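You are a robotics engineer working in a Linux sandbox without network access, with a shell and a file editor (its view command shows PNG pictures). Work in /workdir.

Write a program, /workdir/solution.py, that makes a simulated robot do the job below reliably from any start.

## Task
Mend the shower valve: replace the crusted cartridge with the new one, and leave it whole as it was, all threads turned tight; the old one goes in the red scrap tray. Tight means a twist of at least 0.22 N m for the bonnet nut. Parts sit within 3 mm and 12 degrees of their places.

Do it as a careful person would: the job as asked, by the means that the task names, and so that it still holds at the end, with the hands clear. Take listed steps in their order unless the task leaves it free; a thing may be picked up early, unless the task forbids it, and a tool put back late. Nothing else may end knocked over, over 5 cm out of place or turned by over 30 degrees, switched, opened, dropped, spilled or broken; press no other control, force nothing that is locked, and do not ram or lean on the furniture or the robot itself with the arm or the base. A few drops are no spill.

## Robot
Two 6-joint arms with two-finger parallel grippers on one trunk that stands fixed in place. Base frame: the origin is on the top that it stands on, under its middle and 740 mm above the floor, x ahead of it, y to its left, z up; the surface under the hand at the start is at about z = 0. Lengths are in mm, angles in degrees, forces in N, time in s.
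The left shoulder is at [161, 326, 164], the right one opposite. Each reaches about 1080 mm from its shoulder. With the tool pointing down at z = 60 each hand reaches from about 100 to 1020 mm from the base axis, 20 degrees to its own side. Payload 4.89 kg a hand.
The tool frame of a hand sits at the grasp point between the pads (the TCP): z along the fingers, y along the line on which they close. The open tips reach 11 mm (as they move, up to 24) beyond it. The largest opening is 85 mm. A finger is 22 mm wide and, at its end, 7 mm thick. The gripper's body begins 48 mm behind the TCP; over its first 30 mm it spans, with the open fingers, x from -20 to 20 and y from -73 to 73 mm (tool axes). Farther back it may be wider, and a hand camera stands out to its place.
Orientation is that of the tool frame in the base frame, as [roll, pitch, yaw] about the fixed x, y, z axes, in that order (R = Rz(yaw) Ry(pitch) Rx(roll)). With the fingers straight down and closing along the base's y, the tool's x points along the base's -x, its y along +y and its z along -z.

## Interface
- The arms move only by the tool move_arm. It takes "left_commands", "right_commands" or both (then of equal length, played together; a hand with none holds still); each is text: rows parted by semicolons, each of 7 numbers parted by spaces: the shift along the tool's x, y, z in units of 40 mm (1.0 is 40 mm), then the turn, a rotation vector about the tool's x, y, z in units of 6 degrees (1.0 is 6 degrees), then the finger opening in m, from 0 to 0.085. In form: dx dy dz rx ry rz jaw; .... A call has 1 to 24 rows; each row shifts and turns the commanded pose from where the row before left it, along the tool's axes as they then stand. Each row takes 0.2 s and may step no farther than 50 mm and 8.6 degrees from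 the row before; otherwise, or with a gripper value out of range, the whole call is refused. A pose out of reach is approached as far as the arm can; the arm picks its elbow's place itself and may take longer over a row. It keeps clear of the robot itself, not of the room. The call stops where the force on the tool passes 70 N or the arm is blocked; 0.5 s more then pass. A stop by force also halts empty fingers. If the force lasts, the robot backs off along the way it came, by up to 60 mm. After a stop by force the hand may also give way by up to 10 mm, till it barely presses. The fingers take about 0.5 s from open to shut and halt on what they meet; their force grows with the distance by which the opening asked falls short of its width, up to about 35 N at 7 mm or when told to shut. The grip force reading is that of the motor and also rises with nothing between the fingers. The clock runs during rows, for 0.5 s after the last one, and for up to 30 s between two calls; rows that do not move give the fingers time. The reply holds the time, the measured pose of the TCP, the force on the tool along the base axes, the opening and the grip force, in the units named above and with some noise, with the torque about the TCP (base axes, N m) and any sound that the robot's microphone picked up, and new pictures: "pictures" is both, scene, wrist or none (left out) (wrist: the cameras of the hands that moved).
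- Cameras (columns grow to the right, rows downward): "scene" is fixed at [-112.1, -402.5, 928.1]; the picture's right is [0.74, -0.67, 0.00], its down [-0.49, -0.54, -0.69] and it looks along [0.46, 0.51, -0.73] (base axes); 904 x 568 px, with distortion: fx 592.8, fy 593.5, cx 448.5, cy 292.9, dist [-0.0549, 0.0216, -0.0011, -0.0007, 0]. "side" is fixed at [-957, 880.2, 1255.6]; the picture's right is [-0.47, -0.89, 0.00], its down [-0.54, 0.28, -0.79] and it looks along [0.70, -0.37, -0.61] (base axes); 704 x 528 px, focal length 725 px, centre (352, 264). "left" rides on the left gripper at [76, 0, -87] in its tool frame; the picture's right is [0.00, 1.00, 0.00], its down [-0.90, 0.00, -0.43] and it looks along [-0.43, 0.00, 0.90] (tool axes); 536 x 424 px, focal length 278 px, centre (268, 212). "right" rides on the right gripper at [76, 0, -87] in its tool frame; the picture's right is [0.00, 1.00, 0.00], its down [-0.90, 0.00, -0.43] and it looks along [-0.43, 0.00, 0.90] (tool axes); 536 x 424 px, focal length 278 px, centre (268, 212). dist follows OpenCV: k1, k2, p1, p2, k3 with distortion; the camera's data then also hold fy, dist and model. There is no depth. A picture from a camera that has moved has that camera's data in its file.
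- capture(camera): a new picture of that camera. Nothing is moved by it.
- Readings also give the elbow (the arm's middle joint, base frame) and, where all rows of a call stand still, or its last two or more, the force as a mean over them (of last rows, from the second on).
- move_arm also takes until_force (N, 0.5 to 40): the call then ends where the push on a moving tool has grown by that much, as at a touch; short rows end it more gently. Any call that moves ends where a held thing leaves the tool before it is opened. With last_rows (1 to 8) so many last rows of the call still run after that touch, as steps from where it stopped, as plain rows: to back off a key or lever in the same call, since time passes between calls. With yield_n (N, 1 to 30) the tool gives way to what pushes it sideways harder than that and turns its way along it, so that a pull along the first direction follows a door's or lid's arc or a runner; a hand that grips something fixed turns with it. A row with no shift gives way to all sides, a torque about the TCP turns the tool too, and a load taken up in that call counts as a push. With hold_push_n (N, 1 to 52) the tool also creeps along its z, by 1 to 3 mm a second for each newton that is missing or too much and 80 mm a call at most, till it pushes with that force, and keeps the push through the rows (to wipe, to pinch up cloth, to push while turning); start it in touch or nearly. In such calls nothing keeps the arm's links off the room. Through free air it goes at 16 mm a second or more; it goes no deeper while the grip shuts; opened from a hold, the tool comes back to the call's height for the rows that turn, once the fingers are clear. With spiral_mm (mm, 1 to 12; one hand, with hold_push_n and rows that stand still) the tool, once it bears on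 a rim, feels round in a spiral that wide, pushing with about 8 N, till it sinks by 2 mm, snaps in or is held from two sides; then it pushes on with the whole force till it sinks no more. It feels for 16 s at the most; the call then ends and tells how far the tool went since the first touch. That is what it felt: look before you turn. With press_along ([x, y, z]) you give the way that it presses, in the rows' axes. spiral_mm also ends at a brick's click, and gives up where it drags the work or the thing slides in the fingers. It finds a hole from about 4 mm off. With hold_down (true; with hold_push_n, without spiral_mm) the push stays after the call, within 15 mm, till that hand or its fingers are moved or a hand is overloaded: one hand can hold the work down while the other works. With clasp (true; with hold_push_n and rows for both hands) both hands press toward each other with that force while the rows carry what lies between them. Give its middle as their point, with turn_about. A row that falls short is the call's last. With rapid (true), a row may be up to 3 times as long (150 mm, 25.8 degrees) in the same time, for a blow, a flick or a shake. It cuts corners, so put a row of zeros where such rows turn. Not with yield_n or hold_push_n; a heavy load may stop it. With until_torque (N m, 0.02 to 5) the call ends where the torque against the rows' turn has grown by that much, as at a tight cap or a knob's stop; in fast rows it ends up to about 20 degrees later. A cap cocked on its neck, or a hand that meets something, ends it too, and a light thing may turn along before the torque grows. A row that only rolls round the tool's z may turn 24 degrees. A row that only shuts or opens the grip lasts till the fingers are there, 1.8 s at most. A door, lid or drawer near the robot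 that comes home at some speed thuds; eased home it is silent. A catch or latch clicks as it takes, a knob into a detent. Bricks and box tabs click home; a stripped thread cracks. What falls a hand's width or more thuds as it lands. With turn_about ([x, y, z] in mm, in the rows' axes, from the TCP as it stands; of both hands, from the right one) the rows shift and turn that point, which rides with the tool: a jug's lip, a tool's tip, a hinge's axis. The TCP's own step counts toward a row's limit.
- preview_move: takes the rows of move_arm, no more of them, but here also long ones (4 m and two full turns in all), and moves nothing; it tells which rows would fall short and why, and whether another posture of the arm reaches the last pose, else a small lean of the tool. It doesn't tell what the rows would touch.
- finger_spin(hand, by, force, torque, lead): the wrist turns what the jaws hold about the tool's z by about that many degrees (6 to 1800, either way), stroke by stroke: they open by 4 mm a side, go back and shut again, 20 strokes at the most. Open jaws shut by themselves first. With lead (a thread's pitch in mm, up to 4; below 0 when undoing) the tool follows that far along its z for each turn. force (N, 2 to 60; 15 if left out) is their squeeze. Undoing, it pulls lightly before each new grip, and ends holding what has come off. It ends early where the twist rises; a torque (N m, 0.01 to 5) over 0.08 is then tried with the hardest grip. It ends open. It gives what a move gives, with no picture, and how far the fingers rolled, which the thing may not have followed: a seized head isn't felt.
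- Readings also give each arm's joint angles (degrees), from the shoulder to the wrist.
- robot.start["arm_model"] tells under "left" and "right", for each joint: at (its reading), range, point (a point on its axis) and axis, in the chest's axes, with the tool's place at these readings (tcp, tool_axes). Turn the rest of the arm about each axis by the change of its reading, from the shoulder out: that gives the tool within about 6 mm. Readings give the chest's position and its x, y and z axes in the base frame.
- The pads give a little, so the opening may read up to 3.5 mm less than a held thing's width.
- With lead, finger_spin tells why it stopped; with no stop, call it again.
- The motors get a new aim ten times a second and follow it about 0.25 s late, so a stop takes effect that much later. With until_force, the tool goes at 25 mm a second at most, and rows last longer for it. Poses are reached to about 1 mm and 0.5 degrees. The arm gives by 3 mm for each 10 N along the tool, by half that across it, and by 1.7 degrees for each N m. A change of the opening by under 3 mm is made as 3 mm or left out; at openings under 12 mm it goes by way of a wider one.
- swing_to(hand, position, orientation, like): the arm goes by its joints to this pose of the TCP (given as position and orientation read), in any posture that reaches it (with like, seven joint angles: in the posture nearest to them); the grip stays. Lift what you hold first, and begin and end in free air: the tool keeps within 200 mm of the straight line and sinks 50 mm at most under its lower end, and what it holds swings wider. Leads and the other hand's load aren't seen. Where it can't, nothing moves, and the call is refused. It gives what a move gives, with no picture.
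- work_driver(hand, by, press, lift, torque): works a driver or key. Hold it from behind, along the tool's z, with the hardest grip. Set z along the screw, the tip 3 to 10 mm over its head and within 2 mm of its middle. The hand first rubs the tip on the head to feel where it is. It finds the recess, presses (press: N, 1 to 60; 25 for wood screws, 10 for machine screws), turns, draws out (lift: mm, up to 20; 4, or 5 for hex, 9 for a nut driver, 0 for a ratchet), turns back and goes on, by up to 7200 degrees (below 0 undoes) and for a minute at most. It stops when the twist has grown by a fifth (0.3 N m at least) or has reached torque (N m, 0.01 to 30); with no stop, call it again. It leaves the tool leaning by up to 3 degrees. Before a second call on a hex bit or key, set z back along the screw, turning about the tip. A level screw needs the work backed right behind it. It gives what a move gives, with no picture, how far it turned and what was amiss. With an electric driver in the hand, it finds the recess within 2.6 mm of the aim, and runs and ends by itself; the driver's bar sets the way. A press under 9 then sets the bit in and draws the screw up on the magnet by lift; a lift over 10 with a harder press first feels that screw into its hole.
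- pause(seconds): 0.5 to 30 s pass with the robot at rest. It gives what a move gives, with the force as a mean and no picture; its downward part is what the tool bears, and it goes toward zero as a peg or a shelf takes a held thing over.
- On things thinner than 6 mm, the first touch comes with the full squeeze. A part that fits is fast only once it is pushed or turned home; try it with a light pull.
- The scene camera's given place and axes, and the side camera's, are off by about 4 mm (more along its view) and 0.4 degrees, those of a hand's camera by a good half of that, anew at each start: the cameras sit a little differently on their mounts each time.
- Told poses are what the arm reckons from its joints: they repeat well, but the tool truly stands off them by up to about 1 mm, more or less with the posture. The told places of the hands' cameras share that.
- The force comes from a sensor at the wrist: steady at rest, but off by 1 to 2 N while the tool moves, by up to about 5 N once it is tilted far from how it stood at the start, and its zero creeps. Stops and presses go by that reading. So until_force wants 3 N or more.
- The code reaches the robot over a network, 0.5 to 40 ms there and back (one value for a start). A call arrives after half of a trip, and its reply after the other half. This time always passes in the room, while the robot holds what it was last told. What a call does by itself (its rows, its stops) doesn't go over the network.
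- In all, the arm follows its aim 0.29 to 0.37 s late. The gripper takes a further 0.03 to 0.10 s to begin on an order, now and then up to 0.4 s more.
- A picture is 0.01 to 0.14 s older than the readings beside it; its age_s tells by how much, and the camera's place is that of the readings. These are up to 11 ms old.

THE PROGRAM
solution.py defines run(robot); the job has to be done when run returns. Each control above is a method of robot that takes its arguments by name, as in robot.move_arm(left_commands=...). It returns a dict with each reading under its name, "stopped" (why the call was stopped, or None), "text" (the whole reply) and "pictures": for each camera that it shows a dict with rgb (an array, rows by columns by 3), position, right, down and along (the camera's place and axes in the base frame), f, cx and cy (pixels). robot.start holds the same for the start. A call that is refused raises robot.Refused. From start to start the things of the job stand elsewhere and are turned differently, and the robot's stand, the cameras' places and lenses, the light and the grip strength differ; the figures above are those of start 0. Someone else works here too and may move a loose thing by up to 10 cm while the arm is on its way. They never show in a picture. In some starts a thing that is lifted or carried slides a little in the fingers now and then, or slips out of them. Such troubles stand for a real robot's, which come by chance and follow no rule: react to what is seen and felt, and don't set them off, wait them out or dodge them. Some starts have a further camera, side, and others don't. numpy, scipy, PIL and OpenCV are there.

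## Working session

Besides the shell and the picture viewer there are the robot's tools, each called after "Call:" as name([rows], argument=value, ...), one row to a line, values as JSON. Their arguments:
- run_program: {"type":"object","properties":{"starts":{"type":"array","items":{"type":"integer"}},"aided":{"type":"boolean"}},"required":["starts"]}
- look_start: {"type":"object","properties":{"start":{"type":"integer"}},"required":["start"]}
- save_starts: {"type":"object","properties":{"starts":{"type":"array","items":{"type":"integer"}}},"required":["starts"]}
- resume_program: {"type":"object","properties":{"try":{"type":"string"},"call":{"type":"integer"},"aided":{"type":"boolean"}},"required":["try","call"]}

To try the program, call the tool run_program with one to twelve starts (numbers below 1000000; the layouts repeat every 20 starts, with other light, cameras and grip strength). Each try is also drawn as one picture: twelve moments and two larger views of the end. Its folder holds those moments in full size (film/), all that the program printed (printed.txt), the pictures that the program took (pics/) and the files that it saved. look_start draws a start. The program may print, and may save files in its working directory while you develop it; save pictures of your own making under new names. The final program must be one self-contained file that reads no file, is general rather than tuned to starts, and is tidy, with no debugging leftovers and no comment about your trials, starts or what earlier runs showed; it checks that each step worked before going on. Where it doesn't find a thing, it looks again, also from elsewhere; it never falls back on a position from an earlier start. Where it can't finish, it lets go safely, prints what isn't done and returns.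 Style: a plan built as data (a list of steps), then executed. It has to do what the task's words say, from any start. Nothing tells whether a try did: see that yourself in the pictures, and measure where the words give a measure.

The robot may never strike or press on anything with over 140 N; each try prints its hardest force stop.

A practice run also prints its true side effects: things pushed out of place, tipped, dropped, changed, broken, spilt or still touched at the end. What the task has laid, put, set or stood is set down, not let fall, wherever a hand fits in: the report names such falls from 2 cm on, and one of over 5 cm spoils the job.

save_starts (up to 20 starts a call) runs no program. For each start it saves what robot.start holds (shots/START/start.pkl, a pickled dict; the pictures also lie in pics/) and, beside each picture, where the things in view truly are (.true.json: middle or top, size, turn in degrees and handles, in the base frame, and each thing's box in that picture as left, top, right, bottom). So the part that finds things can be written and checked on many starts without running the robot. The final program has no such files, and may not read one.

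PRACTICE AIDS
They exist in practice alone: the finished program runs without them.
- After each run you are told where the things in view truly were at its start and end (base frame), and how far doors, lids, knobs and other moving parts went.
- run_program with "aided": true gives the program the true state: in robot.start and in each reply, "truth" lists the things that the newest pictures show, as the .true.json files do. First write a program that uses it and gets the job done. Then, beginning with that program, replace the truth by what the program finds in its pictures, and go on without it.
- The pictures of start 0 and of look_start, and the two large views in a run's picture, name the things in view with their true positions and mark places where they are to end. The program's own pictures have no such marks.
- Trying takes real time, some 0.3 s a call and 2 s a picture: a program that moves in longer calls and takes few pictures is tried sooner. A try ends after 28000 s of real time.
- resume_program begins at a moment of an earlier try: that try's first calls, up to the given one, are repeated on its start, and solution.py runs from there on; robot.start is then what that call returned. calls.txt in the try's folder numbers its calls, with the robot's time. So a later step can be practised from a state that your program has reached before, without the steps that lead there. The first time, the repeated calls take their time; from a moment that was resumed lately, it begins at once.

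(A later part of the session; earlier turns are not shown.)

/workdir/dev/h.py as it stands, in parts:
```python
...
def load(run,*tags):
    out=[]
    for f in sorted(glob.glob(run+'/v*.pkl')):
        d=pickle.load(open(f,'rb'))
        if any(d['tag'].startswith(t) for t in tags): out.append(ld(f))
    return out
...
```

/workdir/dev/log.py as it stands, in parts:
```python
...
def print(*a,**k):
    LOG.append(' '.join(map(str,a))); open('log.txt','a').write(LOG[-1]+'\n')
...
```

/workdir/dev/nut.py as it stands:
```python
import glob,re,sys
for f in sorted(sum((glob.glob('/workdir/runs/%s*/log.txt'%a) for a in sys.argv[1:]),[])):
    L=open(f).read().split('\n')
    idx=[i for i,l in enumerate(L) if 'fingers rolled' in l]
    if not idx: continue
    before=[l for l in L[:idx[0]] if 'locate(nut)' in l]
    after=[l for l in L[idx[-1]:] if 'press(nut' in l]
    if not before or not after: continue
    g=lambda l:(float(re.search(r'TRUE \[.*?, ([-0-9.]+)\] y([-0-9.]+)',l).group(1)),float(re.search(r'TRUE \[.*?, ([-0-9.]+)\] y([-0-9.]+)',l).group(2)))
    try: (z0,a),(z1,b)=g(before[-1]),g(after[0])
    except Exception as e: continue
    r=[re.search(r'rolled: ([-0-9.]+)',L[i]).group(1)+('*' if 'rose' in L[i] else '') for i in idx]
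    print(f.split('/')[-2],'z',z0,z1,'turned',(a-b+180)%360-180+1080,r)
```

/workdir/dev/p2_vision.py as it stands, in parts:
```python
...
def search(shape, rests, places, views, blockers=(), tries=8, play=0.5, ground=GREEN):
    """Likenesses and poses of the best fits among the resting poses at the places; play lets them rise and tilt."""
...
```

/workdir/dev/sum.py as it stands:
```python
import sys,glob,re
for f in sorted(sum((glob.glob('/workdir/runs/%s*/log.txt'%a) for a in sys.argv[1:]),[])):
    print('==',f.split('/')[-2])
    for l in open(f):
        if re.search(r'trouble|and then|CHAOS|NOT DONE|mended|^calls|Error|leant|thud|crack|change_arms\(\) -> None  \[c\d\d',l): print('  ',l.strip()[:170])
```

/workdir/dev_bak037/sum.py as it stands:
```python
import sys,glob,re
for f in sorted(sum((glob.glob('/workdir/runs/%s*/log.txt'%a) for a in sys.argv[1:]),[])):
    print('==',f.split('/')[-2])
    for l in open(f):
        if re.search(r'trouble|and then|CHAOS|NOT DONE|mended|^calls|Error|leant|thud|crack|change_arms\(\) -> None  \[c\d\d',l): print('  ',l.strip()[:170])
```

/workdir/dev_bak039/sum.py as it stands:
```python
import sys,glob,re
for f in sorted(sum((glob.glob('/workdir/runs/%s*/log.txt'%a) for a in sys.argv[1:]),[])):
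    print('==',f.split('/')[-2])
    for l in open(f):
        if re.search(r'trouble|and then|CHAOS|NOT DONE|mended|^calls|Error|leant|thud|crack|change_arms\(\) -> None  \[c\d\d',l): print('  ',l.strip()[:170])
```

Call:
run_program(starts=[21,22,23,44,25,26,27,33,40,36], aided=true)

```text
start 21: the program ran to its end; ended at 709 s after 408 calls; force stops 0; side effects: none; picture: runs/046_start21/film.png
truly, at the start (base frame, mm): new cartridge middle [259.0, -267.0, 41.0], turned 6.0 degrees; lever handle middle [282.0, -10.0, 113.0], turned -90.0 degrees; trim sleeve middle [310.0, -10.0, 72.0], turned -90.0 degrees; red scrap tray top [263.0, 282.0, 4.0], turned -117.0 degrees; leaflet middle [555.0, 126.0, 133.0], turned -80.0 degrees
truly, at the end (base frame, mm): new cartridge middle [309.0, -10.0, 77.0], turned -92.0 degrees; lever handle middle [282.0, -10.0, 114.0], turned -90.0 degrees; trim sleeve middle [310.0, -10.0, 72.0], turned -90.0 degrees; crusted cartridge middle [264.0, 283.0, 45.0], turned -147.0 degrees; red scrap tray top [263.0, 282.0, 4.0], turned -117.0 degrees; leaflet middle [555.0, 126.0, 133.0], turned -80.0 degrees
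the valve is mended | calls 408 time 709.5 cpu 43 | troubles 0

start 22: the program ran to its end; ended at 751 s after 430 calls; force stops 0; side effects: none; picture: runs/046_start22/film.png
truly, at the start (base frame, mm): new cartridge middle [171.0, -232.0, 41.0], turned -34.0 degrees; lever handle middle [282.0, -10.0, 113.0], turned -90.0 degrees; trim sleeve middle [310.0, -10.0, 72.0], turned -90.0 degrees; red scrap tray top [408.0, 221.0, 4.0], turned -107.0 degrees; leaflet middle [597.0, -103.0, 133.0], turned -98.0 degrees; scrap tray middle [408.0, 221.0, 15.0], turned -107.0 degrees; green coil middle [510.0, 531.0, 14.0], turned -173.0 degrees
truly, at the end (base frame, mm): new cartridge middle [308.0, -10.0, 77.0], turned -89.0 degrees; lever handle middle [282.0, -10.0, 114.0], turned -90.0 degrees; trim sleeve middle [310.0, -10.0, 72.0], turned -91.0 degrees; crusted cartridge middle [410.0, 221.0, 45.0], turned 104.0 degrees; red scrap tray top [408.0, 221.0, 4.0], turned -107.0 degrees; leaflet middle [597.0, -103.0, 133.0], turned -98.0 degrees; scrap tray middle [408.0, 221.0, 15.0], turned -107.0 degrees
the valve is mended | calls 430 time 750.9 cpu 46 | troubles 1

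start 23: the program ran to its end; ended at 761 s after 461 calls; force stops 0; side effects: none; picture: runs/046_start23/film.png
truly, at the start (base frame, mm): new cartridge middle [342.0, -224.0, 41.0], turned -160.0 degrees; lever handle middle [232.0, -60.0, 113.0], turned -90.0 degrees; trim sleeve middle [260.0, -60.0, 72.0], turned -90.0 degrees; red scrap tray top [183.0, 206.0, 4.0], turned -105.0 degrees; leaflet middle [585.0, -44.0, 133.0], turned -97.0 degrees
truly, at the end (base frame, mm): new cartridge middle [258.0, -60.0, 77.0], turned -89.0 degrees; lever handle middle [232.0, -60.0, 114.0], turned -89.0 degrees; trim sleeve middle [260.0, -60.0, 72.0], turned -90.0 degrees; crusted cartridge middle [183.0, 201.0, 45.0], turned -75.0 degrees; red scrap tray top [183.0, 206.0, 4.0], turned -105.0 degrees; leaflet middle [585.0, -44.0, 133.0], turned -97.0 degrees
the valve is mended | calls 461 time 760.7 cpu 44 | troubles 1

start 44: the program ran to its end; ended at 1643 s after 838 calls; force stops 0; side effects: none; picture: runs/046_start44/film.png
truly, at the start (base frame, mm): new cartridge middle [324.0, -23.0, 41.0], turned 62.0 degrees; lever handle middle [282.0, 190.0, 113.0], turned -90.0 degrees; trim sleeve middle [310.0, 190.0, 72.0], turned -90.0 degrees; red scrap tray top [329.0, 474.0, 4.0], turned -103.0 degrees; scrap tray middle [329.0, 474.0, 15.0], turned -103.0 degrees; green coil middle [510.0, 730.0, 14.0], turned -173.0 degrees; leaflet middle [525.0, 131.0, 133.0], turned -101.0 degrees
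truly, at the end (base frame, mm): new cartridge middle [324.0, -23.0, 41.0], turned 62.0 degrees; lever handle middle [143.0, 192.0, 16.0], turned -90.0 degrees; bonnet nut middle [228.0, -148.0, 49.0], turned -166.0 degrees; trim sleeve middle [504.0, 448.0, 22.0], turned -90.0 degrees; crusted cartridge middle [229.0, -147.0, 41.0], turned 141.0 degrees; red scrap tray top [329.0, 474.0, 4.0], turned -103.0 degrees; leaflet middle [525.0, 131.0, 133.0], turned -101.0 degrees
NOT DONE: unscrew the bonnet nut; put the crusted cartridge in the scrap tray; p | calls 838 time 1642.6 cpu 327 | troubles 10

start 25: the program ran to its end; ended at 749 s after 417 calls; force stops 0; side effects: none; picture: runs/046_start25/film.png
truly, at the start (base frame, mm): new cartridge middle [375.0, -76.0, 41.0], turned -30.0 degrees; lever handle middle [282.0, 190.0, 113.0], turned -90.0 degrees; trim sleeve middle [310.0, 190.0, 72.0], turned -90.0 degrees; red scrap tray top [328.0, 459.0, 4.0], turned -72.0 degrees; scrap tray middle [328.0, 459.0, 15.0], turned -72.0 degrees; leaflet middle [604.0, 324.0, 133.0], turned -83.0 degrees; green coil middle [510.0, 730.0, 14.0], turned -173.0 degrees
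truly, at the end (base frame, mm): new cartridge middle [308.0, 190.0, 77.0], turned -91.0 degrees; lever handle middle [282.0, 190.0, 114.0], turned -91.0 degrees; trim sleeve middle [310.0, 190.0, 72.0], turned -90.0 degrees; crusted cartridge middle [328.0, 458.0, 45.0], turned -104.0 degrees; red scrap tray top [328.0, 459.0, 4.0], turned -72.0 degrees; leaflet middle [604.0, 324.0, 133.0], turned -83.0 degrees
the valve is mended | calls 417 time 749.0 cpu 67 | troubles 0

start 26: the program ran to its end; ended at 768 s after 441 calls; force stops 0; side effects: none; picture: runs/046_start26/film.png
truly, at the start (base frame, mm): new cartridge middle [213.0, -90.0, 41.0], turned -89.0 degrees; lever handle middle [282.0, 90.0, 113.0], turned -90.0 degrees; trim sleeve middle [310.0, 90.0, 72.0], turned -90.0 degrees; red scrap tray top [227.0, 349.0, 4.0], turned -114.0 degrees; leaflet middle [616.0, 54.0, 133.0], turned -99.0 degrees; green coil middle [510.0, 630.0, 14.0], turned -173.0 degrees; scrap tray middle [227.0, 349.0, 15.0], turned -114.0 degrees
truly, at the end (base frame, mm): new cartridge middle [309.0, 90.0, 77.0], turned -89.0 degrees; lever handle middle [282.0, 90.0, 114.0], turned -91.0 degrees; trim sleeve middle [310.0, 90.0, 72.0], turned -80.0 degrees; crusted cartridge middle [265.0, 333.0, 45.0], turned 66.0 degrees; red scrap tray top [227.0, 349.0, 4.0], turned -114.0 degrees; leaflet middle [616.0, 54.0, 133.0], turned -99.0 degrees
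the valve is mended | calls 441 time 767.8 cpu 43 | troubles 0

start 27: the program ran to its end; ended at 1318 s after 776 calls; force stops 0; side effects: none; picture: runs/046_start27/film.png
truly, at the start (base frame, mm): new cartridge middle [184.0, -290.0, 41.0], turned -1.0 degrees; lever handle middle [282.0, -10.0, 113.0], turned -90.0 degrees; trim sleeve middle [310.0, -10.0, 72.0], turned -90.0 degrees; red scrap tray top [279.0, 267.0, 4.0], turned -110.0 degrees; leaflet middle [569.0, 38.0, 133.0], turned -82.0 degrees; scrap tray middle [279.0, 267.0, 15.0], turned -110.0 degrees
truly, at the end (base frame, mm): new cartridge middle [308.0, -10.0, 77.0], turned -90.0 degrees; lever handle middle [282.0, -10.0, 114.0], turned -90.0 degrees; trim sleeve middle [310.0, -10.0, 72.0], turned 57.0 degrees; crusted cartridge middle [280.0, 269.0, 45.0], turned 130.0 degrees; red scrap tray top [279.0, 267.0, 4.0], turned -110.0 degrees; leaflet middle [569.0, 38.0, 133.0], turned -82.0 degrees
the valve is mended | calls 776 time 1318.1 cpu 176 | troubles 5

start 33: the program ran to its end; ended at 764 s after 411 calls; force stops 0; side effects: none; picture: runs/046_start33/film.png
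truly, at the start (base frame, mm): new cartridge middle [124.0, 131.0, 41.0], turned 43.0 degrees; lever handle middle [282.0, 190.0, 113.0], turned -90.0 degrees; trim sleeve middle [310.0, 190.0, 72.0], turned -90.0 degrees; red scrap tray top [430.0, 485.0, 4.0], turned -78.0 degrees; leaflet middle [580.0, 141.0, 133.0], turned -71.0 degrees; scrap tray middle [430.0, 485.0, 15.0], turned -78.0 degrees; green coil middle [510.0, 730.0, 14.0], turned -173.0 degrees
truly, at the end (base frame, mm): new cartridge middle [309.0, 190.0, 77.0], turned -90.0 degrees; lever handle middle [282.0, 190.0, 114.0], turned -90.0 degrees; trim sleeve middle [310.0, 190.0, 72.0], turned -90.0 degrees; crusted cartridge middle [431.0, 483.0, 45.0], turned 12.0 degrees; red scrap tray top [430.0, 485.0, 4.0], turned -78.0 degrees; leaflet middle [580.0, 141.0, 133.0], turned -71.0 degrees
the valve is mended | calls 411 time 764.1 cpu 41 | troubles 0

start 40: the program ran to its end; ended at 807 s after 489 calls; force stops 0; side effects: none; picture: runs/046_start40/film.png
truly, at the start (base frame, mm): new cartridge middle [189.0, -6.0, 41.0], turned -137.0 degrees; lever handle middle [182.0, 190.0, 113.0], turned -90.0 degrees; trim sleeve middle [210.0, 190.0, 72.0], turned -90.0 degrees; red scrap tray top [240.0, 428.0, 4.0], turned -74.0 degrees; scrap tray middle [240.0, 428.0, 15.0], turned -74.0 degrees; green coil middle [410.0, 730.0, 14.0], turned -173.0 degrees; leaflet middle [508.0, 85.0, 133.0], turned -76.0 degrees
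truly, at the end (base frame, mm): new cartridge middle [208.0, 190.0, 77.0], turned -91.0 degrees; lever handle middle [182.0, 190.0, 114.0], turned -91.0 degrees; trim sleeve middle [210.0, 190.0, 72.0], turned -93.0 degrees; crusted cartridge middle [286.0, 412.0, 45.0], turned 16.0 degrees; red scrap tray top [240.0, 428.0, 4.0], turned -74.0 degrees; leaflet middle [508.0, 85.0, 133.0], turned -76.0 degrees; scrap tray middle [240.0, 428.0, 15.0], turned -74.0 degrees
the valve is mended | calls 489 time 806.8 cpu 82 | troubles 1

start 36: the program ran to its end; ended at 765 s after 434 calls; force stops 0; side effects: none; picture: runs/046_start36/film.png
truly, at the start (base frame, mm): new cartridge middle [86.0, 145.0, 41.0], turned -129.0 degrees; lever handle middle [182.0, 140.0, 113.0], turned -90.0 degrees; trim sleeve middle [210.0, 140.0, 72.0], turned -90.0 degrees; red scrap tray top [286.0, 374.0, 4.0], turned -103.0 degrees; leaflet middle [527.0, 120.0, 133.0], turned -83.0 degrees; green coil middle [410.0, 680.0, 14.0], turned -173.0 degrees; scrap tray middle [286.0, 374.0, 15.0], turned -103.0 degrees
truly, at the end (base frame, mm): new cartridge middle [208.0, 140.0, 77.0], turned -90.0 degrees; lever handle middle [182.0, 140.0, 114.0], turned -90.0 degrees; trim sleeve middle [210.0, 140.0, 72.0], turned -90.0 degrees; crusted cartridge middle [287.0, 372.0, 45.0], turned 17.0 degrees; red scrap tray top [286.0, 374.0, 4.0], turned -103.0 degrees; leaflet middle [527.0, 120.0, 133.0], turned -83.0 degrees; scrap tray middle [286.0, 374.0, 15.0], turned -103.0 degrees
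the valve is mended | calls 434 time 765.0 cpu 59 | troubles 0
```

```bash
cd /workdir; python3 dev/sum.py 046 | cut -c1-130; python3 dev/nut.py 046; grep -n -A42 'unscrew the bonnet nut' runs/046_start44/log.txt | cut -c1-200 | head -60
```

```text
== 046_start21
   the valve is mended
   calls 408 time 709.5 cpu 43
== 046_start22
   trouble: stopped in row 13 (left hand): the held thing left the tool; the commanded pose is now the measured one
   the valve is mended
   calls 430 time 750.9 cpu 46
== 046_start23
   trouble: the handle has slid in the fingers
   the valve is mended
   calls 461 time 760.7 cpu 44
== 046_start25
   the valve is mended
   calls 417 time 749.0 cpu 67
== 046_start26
   the valve is mended
   calls 441 time 767.8 cpu 43
== 046_start27
   trouble: the new cartridge is not to be seen
   change_arms() -> None  [c86 v25 0.0s]
   trouble: the new cartridge has slid in the fingers
   trouble: stopped in row 13 (right hand): the held thing left the tool; the commanded pose is now the measured one
   trouble: the sleeve does not go onto its seat
   trouble: the handle is stuck
   the valve is mended
   calls 776 time 1318.1 cpu 176
== 046_start33
   the valve is mended
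   calls 411 time 764.1 cpu 41
== 046_start36
   the valve is mended
   calls 434 time 765.0 cpu 59
== 046_start40
   trouble: stopped in row 6 (left hand): the held thing left the tool; the commanded pose is now the measured one
   the valve is mended
   calls 489 time 806.8 cpu 82
== 046_start44
   trouble: the nut is stuck
   trouble: the nut is not to be seen
   change_arms() -> None  [c298 v63 0.0s]
   trouble: something is in the way of the nut
   trouble: the nut is not to be seen
   change_arms() -> None  [c390 v90 0.0s]
   trouble: the nut is not to be seen
   change_arms() -> None  [c470 v113 0.0s]
   trouble: the nut is not to be seen
   change_arms() -> None  [c532 v131 0.0s]
   trouble: the nut is not to be seen
   change_arms() -> None  [c615 v156 0.0s]
   trouble: the nut is not to be seen
   change_arms() -> None  [c681 v175 0.0s]
   trouble: the nut is not to be seen
   change_arms() -> None  [c757 v198 0.0s]
   trouble: the nut is not to be seen
   change_arms() -> None  [c823 v217 0.0s]
   NOT DONE: unscrew the bonnet nut; put the crusted cartridge in the scrap tray; put the new cartridge in; screw the bonnet nut o
   calls 838 time 1642.6 cpu 327
046_start21 z 76.0 71.0 turned 1100.0 ['1082.0*', '7.0*', '0.0*']
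046_start22 z 76.0 71.0 turned 1103.0 ['1040.0', '39.0*', '4.0*', '0.0*']
046_start23 z 76.0 71.0 turned 1100.0 ['1047.0*', '0.0*', '0.0*']
046_start25 z 76.0 71.0 turned 1101.0 ['1045.0*', '9.0*', '0.0*']
046_start26 z 76.0 71.0 turned 1102.0 ['1060.0', '28.0*', '16.0*', '0.0*']
046_start27 z 76.0 71.0 turned 1106.0 ['890.0', '202.0*', '0.0*', '0.0*']
046_start33 z 76.0 71.0 turned 1101.0 ['890.0', '207.0*', '0.0*', '0.0*']
046_start36 z 76.0 71.0 turned 1101.0 ['1101.0*', '0.0*', '0.0*']
046_start40 z 76.0 71.0 turned 1101.0 ['1020.0', '67.0*', '30.0', '0.0*']
29:unscrew the bonnet nut
30-    recognise(nut, [310.44 190.44  55.  ], [2]) -> (0.86, <310.6 190.4 55.7 y-1 t0>)  [c119 v35 0.1s] v35
31-    locate(nut) -> <310.4 190.4 55.0 y0 t0>  [c119 v35 0.3s] mid [310.44 190.44  71.15] TRUE [310.0, 190.0, 71.0] y0.0 t0
32-    choose_grasps(nut, <310.4 190.4 55.0 y0 t0>, [84]) -> [22]  [c119 v35 1.8s] tool <310.4 190.4 80.0 y-150 t0> w54
33-    unscrew(55.00) -> None  [c209 v37 0.2s] 
34-  trouble: the nut is stuck
35-      held 0.56 0.82 moved [-0.69 -0.34 31.12] tilt 0.6 w 20.7 v38 <311.1 190.5 91.9 y75 t0>
36-      held 0.74 0.80 moved [-0.12  0.29  5.89] tilt 0.6 w 20.7 v39 <309.5 189.9 131.8 y77 t1>
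37-      held 0.75 0.77 moved [-8.59 -0.5   2.17] tilt 19.8 w 20.7 v41 <208.6 -24.5 18.7 y0 t0>
38-    lower(-6.00, 5) -> True  [c222 v41 0.0s] at <207.9 -23.8 19.0 y0 t0> F [ 0.2 -0.2 -1.5]
39-      held 0.73 0.76 moved [-8.8  -0.31  2.85] tilt 20.9 w 20.7 v42 <207.9 -23.8 19.0 y0 t0>
40-    let_go() -> None  [c227 v42 3.2s] 
41-    recognise(nut, [207.72 -23.58   0.  ], [2]) -> (0.56, <196.1 -22.5 36.8 y177 t108>)  [c233 v44 6.9s] v44
42-    map_bench([4], nut) -> [0]  [c245 v48 0.4s] ([], [-790.0, -592.0])
43-    map_bench([7], nut) -> [2]  [c267 v55 0.6s] ([(46, -20), (512, 726)], [-790.0, -592.0])
44-    recognise(nut, [ 46.67 -20.     0.  ], [2]) -> (0.48, <207.8 -23.3 -2.2 y1 t2>)  [c273 v57 3.4s] v57
45-    recognise(nut, [512.   726.26   0.  ], [2]) -> (0.11, <504.1 721.6 32.2 y-180 t180>)  [c279 v59 1.5s] v59
46-    recognise(nut, [310.44 190.44   0.  ], [2]) -> (0.42, <300.8 201.4 85.8 y162 t156>)  [c286 v61 16.8s] v61
47-    recognise(nut, [329.95 475.82   0.  ], [2]) -> (0.07, <290.5 463.2 31.0 y-174 t90>)  [c294 v63 10.4s] v63
48-    locate(nut) raised, calls 227-294 TRUE [208.0, -23.0, 35.0] y-32.0 t0
49-  trouble: the nut is not to be seen
50-    let_go() -> None  [c296 v63 0.0s] 
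51-    change_arms() -> None  [c298 v63 0.0s] 
52-    calibrate() -> [3]  [c307 v66 0.5s] <309.6 190.2 0.0 y0 t0> mount [ 0.8   0.45 -4.11]
53-    recognise(nut, [207.72 -23.58   0.  ], [2]) -> (0.82, <207.9 -22.5 19.1 y34 t2>)  [c313 v68 2.9s] v68
54-    recognise(new cartridge, [323.12 -21.58   0.  ], [2]) -> (0.85, <322.2 -22.0 1.1 y153 t0>)  [c313 v68 0.0s] v68
55-    locate(nut) -> <207.9 -22.5 19.1 y34 t2>  [c313 v68 3.2s] mid [207.58 -22.82  35.22] TRUE [208.0, -23.0, 35.0] y-32.0 t0
56-    choose_grasps(nut, <207.9 -22.5 19.1 y34 t2>, [84]) -> [0]  [c313 v68 0.1s] []
57-    choose_grasps(nut, <207.9 -22.5 19.1 y34 t2>, [84], False) -> [226]  [c313 v68 2.2s] tool <207.2 -23.2 52.2 y49 t2> w54
58-      held 0.55 0.86 moved [-0.41 -0.11 -4.88] tilt 2.0 w 52.0 v72 <233.5 -151.1 29.0 y-0 t1>
59-    lower(-6.00, 5) -> True  [c329 v72 0.0s] at <234.2 -151.1 27.1 y-0 t1> F [0.1 0.  0.9]
60-      held 0.46 0.87 moved [-0.49  0.02 -7.45] tilt 1.7 w 52.0 v73 <234.2 -150.7 27.1 y-0 t1>
61-  trouble: something is in the way of the nut
62-    let_go() -> None  [c338 v75 2.4s] 
63-    recognise(nut, [ 234.12 -150.81    0.  ], [2]) -> (0.56, <220.5 -129.2 28.0 y114 t64>)  [c344 v77 5.0s] v77
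64-    map_bench([4], nut) -> [0]  [c356 v81 0.5s] ([], [-790.0, -592.0])
65-    map_bench([5], nut) -> [2]  [c372 v86 0.6s] ([(452, 828), (510, 723)], [-790.0, -592.0])
66-    recognise(nut, [309.62 190.19   0.  ], [2]) -> (0.44, <311.6 179.3 77.2 y106 t90>)  [c378 v88 16.5s] v88
67-    recognise(nut, [329.95 475.82   0.  ], [2]) -> (0.17, <235.9 509.0 27.0 y-13 t90>)  [c385 v90 9.7s] v90
68-    locate(nut) raised, calls 338-385 TRUE [228.0, -148.0, 49.0] y-76.0 t19
69-  trouble: the nut is not to be seen
70-    let_go() -> None  [c387 v90 0.0s] 
71-    change_arms() -> None  [c390 v90 0.0s] 
--
137:NOT DONE: unscrew the bonnet nut; put the crusted cartridge in the scrap tray; put the new cartridge in; screw the bonnet nut on tight; put the sleeve back; put the handle back
138-calls 838 time 1642.6 cpu 327
```

```bash
cd /workdir; grep -E 'sleeve' runs/046_start26/log.txt | grep -E 'locate|press|choose|held' | cut -c1-170; echo; sed -n 1,30p runs/046_start27/log.txt | cut -c1-200; grep -n -A40 'put the sleeve back' runs/046_start27/log.txt | cut -c1-190
```

```text
    locate(sleeve) -> <310.0 89.9 50.0 y0 t0>  [c87 v26 0.2s] mid [309.96  89.93  72.15] TRUE [310.0, 90.0, 72.0] y0.0 t0
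    choose_grasps(sleeve, <310.0 89.9 50.0 y0 t0>, [84]) -> [22]  [c87 v26 1.8s] tool <310.0 89.9 80.0 y0 t0> w60
    locate(sleeve) -> <400.7 303.5 0.0 y0 t0>  [c112 v33 0.3s] mid [400.69 303.51  22.15] TRUE [401.0, 304.0, 22.0] y6.0 t0
    locate(sleeve) -> <400.8 304.0 0.0 y0 t0>  [c368 v77 0.3s] mid [400.78 304.01  22.15] TRUE [401.0, 304.0, 22.0] y6.0 t0
    choose_grasps(sleeve, <400.8 304.0 0.0 y0 t0>, [12]) -> [22]  [c368 v77 0.4s] tool <400.8 304.0 30.0 y90 t0> w60
    locate(sleeve) -> <310.0 89.9 50.0 y0 t0>  [c399 v85 0.3s] mid [309.96  89.93  72.15] TRUE [310.0, 90.0, 73.0] y10.0 t0
    choose_grasps(sleeve, <310.0 89.9 50.0 y0 t0>, [1]) -> [22]  [c399 v85 0.2s] tool <310.0 89.9 80.0 y-180 t0> w60
    press(sleeve, <310.0 89.9 50.0 y0 t0>) -> 50.33  [c404 v85 0.2s] TRUE [310.0, 90.0, 72.0] y10.0 t0

clear the idle arm away
    change_arms() -> None  [c4 v0 0.0s] 
find the valve and the scrap tray
    map_bench([4]) -> [0]  [c16 v4 0.1s] ([], [])
    find_large(valve, [4]) -> (0.84, <305.5 -12.5 0.2 y-0 t0>)  [c16 v4 7.2s] 
    find_large(tray, [4]) -> (0.77, <275.0 267.0 -1.5 y160 t1>)  [c16 v4 5.6s] 
    find_large(leaflet, [4]) -> (0.92, <474.1 23.4 -1.3 y9 t1>)  [c16 v4 1.2s] 
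    calibrate([4]) -> [4]  [c28 v8 0.9s] <310.2 -9.8 0.0 y0 t0> mount [-3.39  0.27  0.21]
    map_bench([4]) -> [0]  [c28 v8 0.4s] ([], [])
find the new cartridge
    map_bench([4], new cartridge) -> [0]  [c40 v12 0.3s] ([], [])
    map_bench([7], new cartridge) -> [0]  [c62 v19 0.7s] ([], [])
    recognise(new cartridge, [310.21  -9.77   0.  ], [3]) -> (0.30, <309.7 -10.8 121.5 y-33 t0>)  [c73 v22 32.5s] v22
    recognise(new cartridge, [274.99 266.97   0.  ], [3]) -> (0.22, <250.1 213.2 4.6 y53 t62>)  [c82 v25 21.6s] v25
    locate(new cartridge) raised, calls 28-82 TRUE [184.0, -290.0, 41.0] y89.0 t0
  trouble: the new cartridge is not to be seen
    let_go() -> None  [c84 v25 0.0s] 
    change_arms() -> None  [c86 v25 0.0s] 
    calibrate() -> [4]  [c99 v29 0.6s] <309.8 -10.7 0.0 y-0 t0> mount [-1.32 -0.49  1.41]
    map_bench([4], new cartridge) -> [2]  [c111 v33 0.4s] ([(180, -288), (513, 521)], [-790.0, -792.0])
      travel False <350.5 -399.9 379.6 y90 t0> -> <180.5 -249.0 127.4 y90 t0> 0.1s
    recognise(new cartridge, [ 180.48 -288.96    0.  ], [3]) -> (0.73, <183.7 -287.1 -0.1 y174 t0>)  [c131 v36 5.6s] v36
    locate(new cartridge) -> <183.6 -287.4 -0.0 y87 t0>  [c131 v36 6.9s] mid [ 183.54 -289.18   41.2 ] TRUE [184.0, -290.0, 41.0] y89.0 t0
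take the handle off
    recognise(handle, [310.21  -9.77  97.5 ], [2]) -> (0.79, <310.1 -10.1 98.2 y-2 t2>)  [c137 v38 0.0s] v38
    locate(handle) -> <309.8 -10.7 97.5 y-2 t0>  [c137 v38 0.3s] mid [282.34  -9.88 113.8 ] TRUE [282.0, -10.0, 113.0] y0.0 t2
    choose_grasps(handle, <309.8 -10.7 97.5 y-2 t0>, [84]) -> [9]  [c137 v38 0.7s] tool <309.8 -10.7 125.5 y-2 t0> w36
    lower(-6.00, 5) -> True  [c153 v42 0.0s] at <340.4 -224.0 -0.4 y-0 t0> F [1.  0.6 0.8]
    recognise(handle, [ 339.5  -224.12    0.  ], [2]) -> (0.82, <340.9 -223.4 0.1 y1 t1>)  [c162 v45 0.0s] v45
    locate(handle) -> <340.6 -224.0 0.0 y1 t0>  [c162 v45 0.3s] mid [ 313.08 -224.6    16.3 ] TRUE [313.0, -224.0, 16.0] y1.0 t0
116:put the sleeve back
117-    recognise(sleeve, [ 447.81 -288.49   -0.  ], [2]) -> (0.86, <448.5 -289.4 -0.4 y-0 t2>)  [c541 v123 0.0s] v123
118-    locate(sleeve) -> <447.8 -288.5 -0.0 y-0 t0>  [c541 v123 0.3s] mid [ 447.83 -288.51   22.15] TRUE [448.0, -288.0, 22.0] y2.0 t0
119-    choose_grasps(sleeve, <447.8 -288.5 -0.0 y-0 t0>, [12]) -> [21]  [c541 v123 0.4s] tool <447.8 -288.5 30.0 y120 t0> w60
120-  trouble: stopped in row 13 (right hand): the held thing left the tool; the commanded pose is now the measured one
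121-    let_go() -> None  [c557 v126 0.0s] 
122-    recognise(sleeve, [ 354.86 -100.11    0.  ], [2]) -> (0.62, <289.9 -131.6 41.5 y90 t88>)  [c563 v128 13.9s] v128
123-    recognise(sleeve, [ 289.88 -131.65   41.47], [2]) -> (0.86, <395.2 -260.3 44.2 y-180 t180>)  [c569 v130 1.5s] v130
124-    map_bench([4], sleeve) -> [2]  [c581 v134 0.4s] ([(400, -262), (513, 521)], [-790.0, -792.0])
125-    recognise(sleeve, [ 400.   -262.26    0.  ], [2]) -> (0.80, <395.0 -259.5 44.5 y178 t179>)  [c587 v136 1.7s] v136
126-    recognise(handle, [ 340.57 -224.      0.  ], [2]) -> (0.80, <340.0 -223.6 0.3 y1 t1>)  [c587 v136 0.0s] v136
127-    locate(sleeve) -> <395.0 -259.5 44.5 y178 t179>  [c587 v136 18.6s] mid [ 394.89 -259.65   22.38] TRUE [395.0, -259.0, 22.0] y-157.0 t180
128-    choose_grasps(sleeve, <395.0 -259.5 44.5 y178 t179>, [324], False) -> [414]  [c587 v136 6.6s] tool <394.9 -259.7 22.4 y-16 t60> w60
129-    lower(24.00, 5) -> True  [c603 v140 0.0s] at <441.5 -351.9 29.7 y-0 t90> F [-0.2  0.2  1.2]
130-    recognise(sleeve, [ 441.85 -351.9    30.  ], [2]) -> (0.82, <442.0 -357.9 30.4 y1 t89>)  [c612 v143 0.0s] v143
131-    locate(sleeve) -> <442.0 -357.9 30.4 y1 t89>  [c612 v143 0.2s] mid [ 464.19 -357.7    30.75] TRUE [464.0, -356.0, 30.0] y-179.0 t90
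132-    choose_grasps(sleeve, <442.0 -357.9 30.4 y1 t89>, [216], False) -> [20]  [c612 v143 3.0s] tool <464.2 -357.7 30.8 y1 t44> w60
133-      confirm sleeve 0.60 1.8 v145 TRUE [464.0, -356.0, 30.0] y-179.0 t90
134-      held 0.71 0.69 moved [1.56 0.19 1.46] tilt 4.1 w 58.3 v147 <503.8 -280.2 22.9 y-0 t0>
135-    lower(-6.00, 5) -> True  [c628 v147 0.0s] at <504.3 -279.4 3.9 y-0 t0> F [ 1.   1.  -0.7]
136-      held 0.76 0.81 moved [-0.03 -0.04  2.47] tilt 3.5 w 58.3 v148 <504.3 -279.4 3.9 y-0 t0>
137-    recognise(sleeve, [ 504. -280.    0.], [2]) -> (0.86, <503.8 -279.5 0.2 y-0 t1>)  [c637 v150 0.0s] v150
138-    locate(sleeve) -> <503.9 -279.2 0.0 y-0 t0>  [c637 v150 0.3s] mid [ 503.95 -279.19   22.15] TRUE [504.0, -279.0, 22.0] y148.0 t0
139-    choose_grasps(sleeve, <503.9 -279.2 0.0 y-0 t0>, [12]) -> [21]  [c637 v150 0.3s] tool <503.9 -279.2 30.0 y-90 t0> w60
140-    lower(46.00, 10) -> True  [c653 v154 0.0s] at <310.3 -10.1 54.2 y-0 t0> F [-0.4  0.2  2.8]
141-      held 0.62 0.73 moved [-0.23  0.2   2.79] tilt 0.6 w 58.3 v155 <310.2 -10.2 54.2 y-0 t0>
142-    lower(46.00, 10) -> True  [c656 v155 0.0s] at <310.3 -10.4 54.1 y-0 t0> F [-0.4  0.1  1.4]
143-      held 0.63 0.73 moved [-0.17  0.2   2.72] tilt 0.5 w 58.3 v156 <310.3 -10.4 54.1 y-0 t0>
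144-    lower(46.00, 10) -> True  [c659 v156 0.0s] at <310.2 -10.3 54.0 y-0 t0> F [-0.4 -0.3  1.9]
145-      held 0.62 0.73 moved [-0.21  0.21  2.75] tilt 0.6 w 58.3 v157 <310.2 -10.3 54.0 y-0 t0>
146-    lower(46.00, 10) -> True  [c662 v157 0.0s] at <310.2 -10.3 54.0 y-0 t0> F [-1.  -0.6  1.5]
147-      held 0.61 0.73 moved [-0.31  0.18  2.82] tilt 0.4 w 58.3 v158 <310.1 -10.2 54.1 y-0 t0>
148-    lower(46.00, 10) -> True  [c665 v158 0.0s] at <310.4 -11.0 54.3 y-0 t0> F [-0.2  1.3  1.4]
149-      held 0.74 0.75 moved [-0.46  0.21  2.93] tilt 0.6 w 58.3 v159 <310.1 -11.2 54.3 y-0 t0>
150-    lower(46.00, 10) -> True  [c668 v159 0.0s] at <310.5 -10.5 54.3 y-3 t0> F [0.  0.2 1.2]
151-      held 0.66 0.73 moved [-0.25  0.18  2.78] tilt 0.5 w 58.3 v160 <310.5 -10.5 54.3 y-3 t0>
152-    lower(46.00, 10) -> True  [c671 v160 0.0s] at <310.4 -10.5 54.1 y3 t0> F [-0.5 -0.5  1.8]
153-      held 0.63 0.72 moved [-0.06  0.18  2.67] tilt 0.6 w 58.3 v161 <310.3 -10.5 54.1 y3 t0>
154-  trouble: the sleeve does not go onto its seat
155-      held 0.74 0.74 moved [-0.67  0.2   3.02] tilt 0.7 w 58.3 v162 <310.4 -10.5 55.0 y-0 t0>
156-    lower(-6.00, 5) -> True  [c683 v164 0.0s] at <504.4 -279.9 2.6 y-0 t0> F [-0.3  0.   1.4]
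```

```bash
cd /workdir; python3 dev/pk.py runs/046_start27/v001.pkl runs/046_start27/v003.pkl runs/046_start27/v030.pkl runs/046_start44/v038.pkl -c 2; cat > dev/t22.py <<'EOF'
import pickle,glob,cv2,numpy as np,re
seen=set()
rows=[]
def stats(rgb):
    r,g,b=np.moveaxis(np.log(cv2.GaussianBlur(rgb.astype(np.float32),(0,0),.8)+6),2,0); w,c=r-g,b-g
    H,xe,ye=np.histogram2d(w[:250].ravel(),c[:250].ravel(),bins=60,range=[[-.8,.4],[-.8,.4]])
    H=cv2.GaussianBlur(H,(0,0),1); i,j=np.unravel_index(H.argmax(),H.shape)
    m=(abs(w-xe[i]-.01)<.05)&(abs(c-ye[j]-.01)<.05)
    f=np.s_[410:422,230:310]
    return xe[i]+.01,ye[j]+.01,np.median(g[m]),np.median(w[f]),np.median(c[f]),np.median(g[f])
for d in sorted(glob.glob('runs/0[234]*_start*')):
    s=int(re.search(r'start(\d+)',d).group(1))
    if s in seen: continue
    try: x=pickle.load(open(d+'/v003.pkl','rb'))
    except Exception: continue
    seen.add(s); rgb=cv2.imdecode(x['png'],1)[:,:,::-1]
    rows.append((s,)+stats(rgb))
for r in sorted(rows): print('%d bench %.2f %.2f %.2f finger %.2f %.2f %.2f'%r)
EOF
python3 dev/t22.py
```

```text
0 bench -0.13 -0.27 4.83 finger 0.01 -0.08 3.79
1 bench -0.17 -0.25 4.72 finger -0.03 -0.15 3.27
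2 bench -0.09 -0.27 4.92 finger 0.06 -0.13 3.57
3 bench -0.15 -0.29 4.89 finger 0.01 -0.14 3.58
4 bench -0.13 -0.29 5.08 finger 0.03 -0.15 3.75
5 bench -0.21 -0.25 4.78 finger -0.03 -0.10 3.49
6 bench -0.17 -0.25 4.90 finger -0.00 -0.08 4.21
7 bench -0.17 -0.25 5.12 finger -0.01 -0.11 3.87
8 bench -0.15 -0.29 4.84 finger 0.03 -0.13 3.61
9 bench -0.17 -0.27 4.91 finger 0.02 -0.08 3.70
10 bench -0.17 -0.27 4.91 finger 0.00 -0.11 3.78
11 bench -0.23 -0.21 5.06 finger -0.06 -0.06 3.79
12 bench -0.17 -0.25 5.18 finger -0.01 -0.10 3.83
13 bench -0.17 -0.23 4.71 finger 0.01 -0.11 3.33
14 bench -0.13 -0.27 4.83 finger 0.03 -0.11 3.64
15 bench -0.21 -0.21 4.85 finger -0.06 -0.06 3.57
16 bench -0.07 -0.31 4.85 finger 0.09 -0.13 3.79
17 bench -0.19 -0.25 4.91 finger -0.02 -0.07 3.62
18 bench -0.13 -0.35 4.94 finger 0.05 -0.17 3.67
19 bench -0.17 -0.25 4.90 finger -0.01 -0.08 3.71
21 bench -0.11 -0.27 4.88 finger 0.10 -0.23 4.97
22 bench -0.13 -0.31 4.89 finger 0.04 -0.17 3.51
23 bench -0.13 -0.27 4.80 finger 0.04 -0.08 3.55
24 bench -0.09 -0.29 4.96 finger 0.12 -0.25 5.05
25 bench -0.15 -0.27 4.88 finger 0.07 -0.28 5.01
26 bench -0.09 -0.33 4.73 finger 0.07 -0.14 3.97
27 bench -0.07 -0.35 5.01 finger 0.09 -0.19 3.69
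33 bench -0.15 -0.29 4.86 finger 0.08 -0.25 4.86
36 bench -0.13 -0.27 4.99 finger 0.03 -0.09 3.95
40 bench -0.17 -0.27 4.89 finger -0.01 -0.09 3.88
44 bench -0.15 -0.21 4.75 finger 0.02 -0.05 3.48
```

View /workdir/dev/a.png

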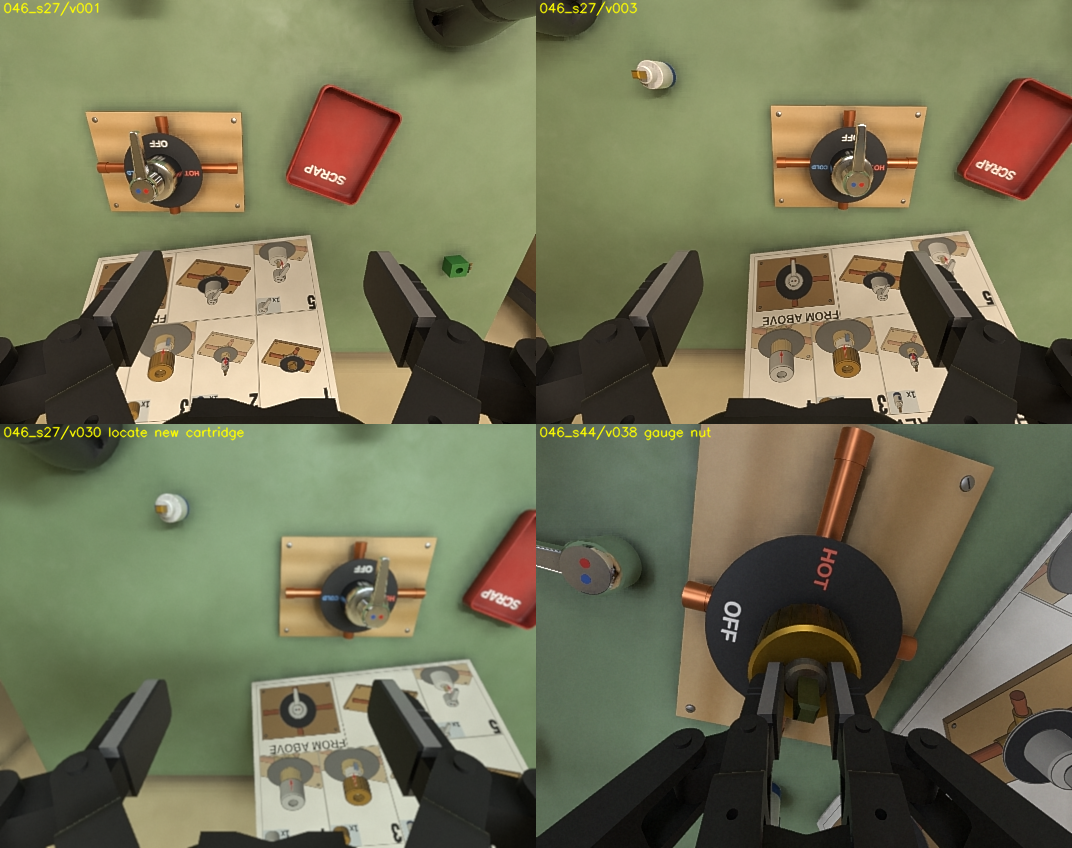

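Call:
save_starts(starts=[100,101,102,103,104,105,106,107,108,109,110,111,112,113,114,115,116,117,118,119])

```text
shots/100: start.pkl, pics/000_scene.true.json, pics/000_right.true.json, pics/000_left.true.json, pics/000_side.true.json
shots/101: start.pkl, pics/000_scene.true.json, pics/000_right.true.json, pics/000_left.true.json, pics/000_side.true.json
shots/102: start.pkl, pics/000_scene.true.json, pics/000_right.true.json, pics/000_left.true.json, pics/000_side.true.json
shots/103: start.pkl, pics/000_scene.true.json, pics/000_right.true.json, pics/000_left.true.json, pics/000_side.true.json
shots/104: start.pkl, pics/000_scene.true.json, pics/000_right.true.json, pics/000_left.true.json, pics/000_side.true.json
shots/105: start.pkl, pics/000_scene.true.json, pics/000_right.true.json, pics/000_left.true.json, pics/000_side.true.json
shots/106: start.pkl, pics/000_scene.true.json, pics/000_right.true.json, pics/000_left.true.json, pics/000_side.true.json
shots/107: start.pkl, pics/000_scene.true.json, pics/000_right.true.json, pics/000_left.true.json, pics/000_side.true.json
shots/108: start.pkl, pics/000_scene.true.json, pics/000_right.true.json, pics/000_left.true.json, pics/000_side.true.json
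shots/109: start.pkl, pics/000_scene.true.json, pics/000_right.true.json, pics/000_left.true.json, pics/000_side.true.json
shots/110: start.pkl, pics/000_scene.true.json, pics/000_right.true.json, pics/000_left.true.json, pics/000_side.true.json
shots/111: start.pkl, pics/000_scene.true.json, pics/000_right.true.json, pics/000_left.true.json, pics/000_side.true.json
shots/112: start.pkl, pics/000_scene.true.json, pics/000_right.true.json, pics/000_left.true.json, pics/000_side.true.json
shots/113: start.pkl, pics/000_scene.true.json, pics/000_right.true.json, pics/000_left.true.json, pics/000_side.true.json
shots/114: start.pkl, pics/000_scene.true.json, pics/000_right.true.json, pics/000_left.true.json, pics/000_side.true.json
shots/115: start.pkl, pics/000_scene.true.json, pics/000_right.true.json, pics/000_left.true.json, pics/000_side.true.json
shots/116: start.pkl, pics/000_scene.true.json, pics/000_right.true.json, pics/000_left.true.json, pics/000_side.true.json
shots/117: start.pkl, pics/000_scene.true.json, pics/000_right.true.json, pics/000_left.true.json, pics/000_side.true.json
shots/118: start.pkl, pics/000_scene.true.json, pics/000_right.true.json, pics/000_left.true.json, pics/000_side.true.json
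shots/119: start.pkl, pics/000_scene.true.json, pics/000_right.true.json, pics/000_left.true.json, pics/000_side.true.json
```

Call:
save_starts(starts=[120,121,122,123,124,125,126,127,128,129,130,131,132,133,134,135,136,137,138,139])

```text
shots/120: start.pkl, pics/000_scene.true.json, pics/000_right.true.json, pics/000_left.true.json, pics/000_side.true.json
shots/121: start.pkl, pics/000_scene.true.json, pics/000_right.true.json, pics/000_left.true.json, pics/000_side.true.json
shots/122: start.pkl, pics/000_scene.true.json, pics/000_right.true.json, pics/000_left.true.json, pics/000_side.true.json
shots/123: start.pkl, pics/000_scene.true.json, pics/000_right.true.json, pics/000_left.true.json, pics/000_side.true.json
shots/124: start.pkl, pics/000_scene.true.json, pics/000_right.true.json, pics/000_left.true.json, pics/000_side.true.json
shots/125: start.pkl, pics/000_scene.true.json, pics/000_right.true.json, pics/000_left.true.json, pics/000_side.true.json
shots/126: start.pkl, pics/000_scene.true.json, pics/000_right.true.json, pics/000_left.true.json, pics/000_side.true.json
shots/127: start.pkl, pics/000_scene.true.json, pics/000_right.true.json, pics/000_left.true.json, pics/000_side.true.json
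shots/128: start.pkl, pics/000_scene.true.json, pics/000_right.true.json, pics/000_left.true.json, pics/000_side.true.json
shots/129: start.pkl, pics/000_scene.true.json, pics/000_right.true.json, pics/000_left.true.json, pics/000_side.true.json
shots/130: start.pkl, pics/000_scene.true.json, pics/000_right.true.json, pics/000_left.true.json, pics/000_side.true.json
shots/131: start.pkl, pics/000_scene.true.json, pics/000_right.true.json, pics/000_left.true.json, pics/000_side.true.json
shots/132: start.pkl, pics/000_scene.true.json, pics/000_right.true.json, pics/000_left.true.json, pics/000_side.true.json
shots/133: start.pkl, pics/000_scene.true.json, pics/000_right.true.json, pics/000_left.true.json, pics/000_side.true.json
shots/134: start.pkl, pics/000_scene.true.json, pics/000_right.true.json, pics/000_left.true.json, pics/000_side.true.json
shots/135: start.pkl, pics/000_scene.true.json, pics/000_right.true.json, pics/000_left.true.json, pics/000_side.true.json
shots/136: start.pkl, pics/000_scene.true.json, pics/000_right.true.json, pics/000_left.true.json, pics/000_side.true.json
shots/137: start.pkl, pics/000_scene.true.json, pics/000_right.true.json, pics/000_left.true.json, pics/000_side.true.json
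shots/138: start.pkl, pics/000_scene.true.json, pics/000_right.true.json, pics/000_left.true.json, pics/000_side.true.json
shots/139: start.pkl, pics/000_scene.true.json, pics/000_right.true.json, pics/000_left.true.json, pics/000_side.true.json
```

```bash
cd /workdir; cat > dev/t23.py <<'EOF'
import pickle,glob,cv2,numpy as np,re
rows=[]
for d in sorted(glob.glob('shots/*/start.pkl')):
    s=int(d.split('/')[1]); st=pickle.load(open(d,'rb'))
    for cam in ('left','right'):
        rgb=st['pictures'][cam]['rgb'].astype(np.float32)
        r,g,b=np.moveaxis(np.log(cv2.GaussianBlur(rgb,(0,0),.8)+6),2,0); w,c=r-g,b-g
        m=(w<.05)&(c<-.05)&(w+c<-.26)&(g>4); m[250:]=False
        H,xe,ye=np.histogram2d(w[m],c[m],bins=60,range=[[-.8,.4],[-.8,.4]])
        H=cv2.GaussianBlur(H,(0,0),1); i,j=np.unravel_index(H.argmax(),H.shape)
        gray=rgb.mean(2); lap=cv2.Laplacian(gray,cv2.CV_32F); me=cv2.erode(m.astype(np.uint8),np.ones((9,9)))>0
        gm=np.hypot(cv2.Sobel(np.log(gray+6),cv2.CV_32F,1,0),cv2.Sobel(np.log(gray+6),cv2.CV_32F,0,1))/8
        rows.append((s,cam,m.sum(),xe[i]+.01,ye[j]+.01,np.median(w[m]),np.median(c[m]),np.median(g[m]),np.median(abs(lap[me])),np.percentile(gm[250:],99.3)))
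A=np.array([r[2:] for r in rows]); np.set_printoptions(precision=2,suppress=True,linewidth=150)
print('n modeW modeC medW medC g noise sharp'); print(np.percentile(A,[0,2,10,50,90,98,100],axis=0))
print('sum',np.percentile(A[:,3]+A[:,4],[0,2,50,98,100]))
for k,nm in ((3,'warm'),(5,'bright'),(6,'noise'),(7,'sharp')):
    o=np.argsort(A[:,k]); L=[i for i in o if rows[i][1]=='left']
    print(nm,[(rows[i][0],round(float(A[i,k]),2)) for i in L[:3]+L[-3:]])
EOF
python3 dev/t23.py
```

```text
n modeW modeC medW medC g noise sharp
[[ 40277.       -0.25     -0.37     -0.25     -0.37      4.55      1.33      0.41]
 [ 55096.44     -0.23     -0.36     -0.22     -0.36      4.66      1.33      0.42]
 [ 74149.4      -0.19     -0.33     -0.19     -0.33      4.71      1.33      0.5 ]
 [ 86846.       -0.15     -0.27     -0.14     -0.27      4.89      2.33      0.68]
 [103005.2      -0.11     -0.23     -0.11     -0.23      5.08      4.33      0.88]
 [108989.6      -0.08     -0.2      -0.07     -0.2       5.23      4.67      0.97]
 [112347.       -0.03     -0.17     -0.04     -0.17      5.26      4.67      1.26]]
sum [-0.5  -0.48 -0.42 -0.37 -0.32]
warm [(118, -0.23), (11, -0.22), (15, -0.22), (116, -0.08), (16, -0.07), (114, -0.04)]
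bright [(1, 4.67), (14, 4.7), (9, 4.7), (125, 5.23), (100, 5.24), (102, 5.26)]
noise [(126, 1.33), (111, 1.33), (137, 1.33), (110, 4.67), (139, 4.67), (17, 4.67)]
sharp [(100, 0.44), (130, 0.47), (119, 0.49), (106, 0.94), (110, 0.94), (18, 0.98)]
```

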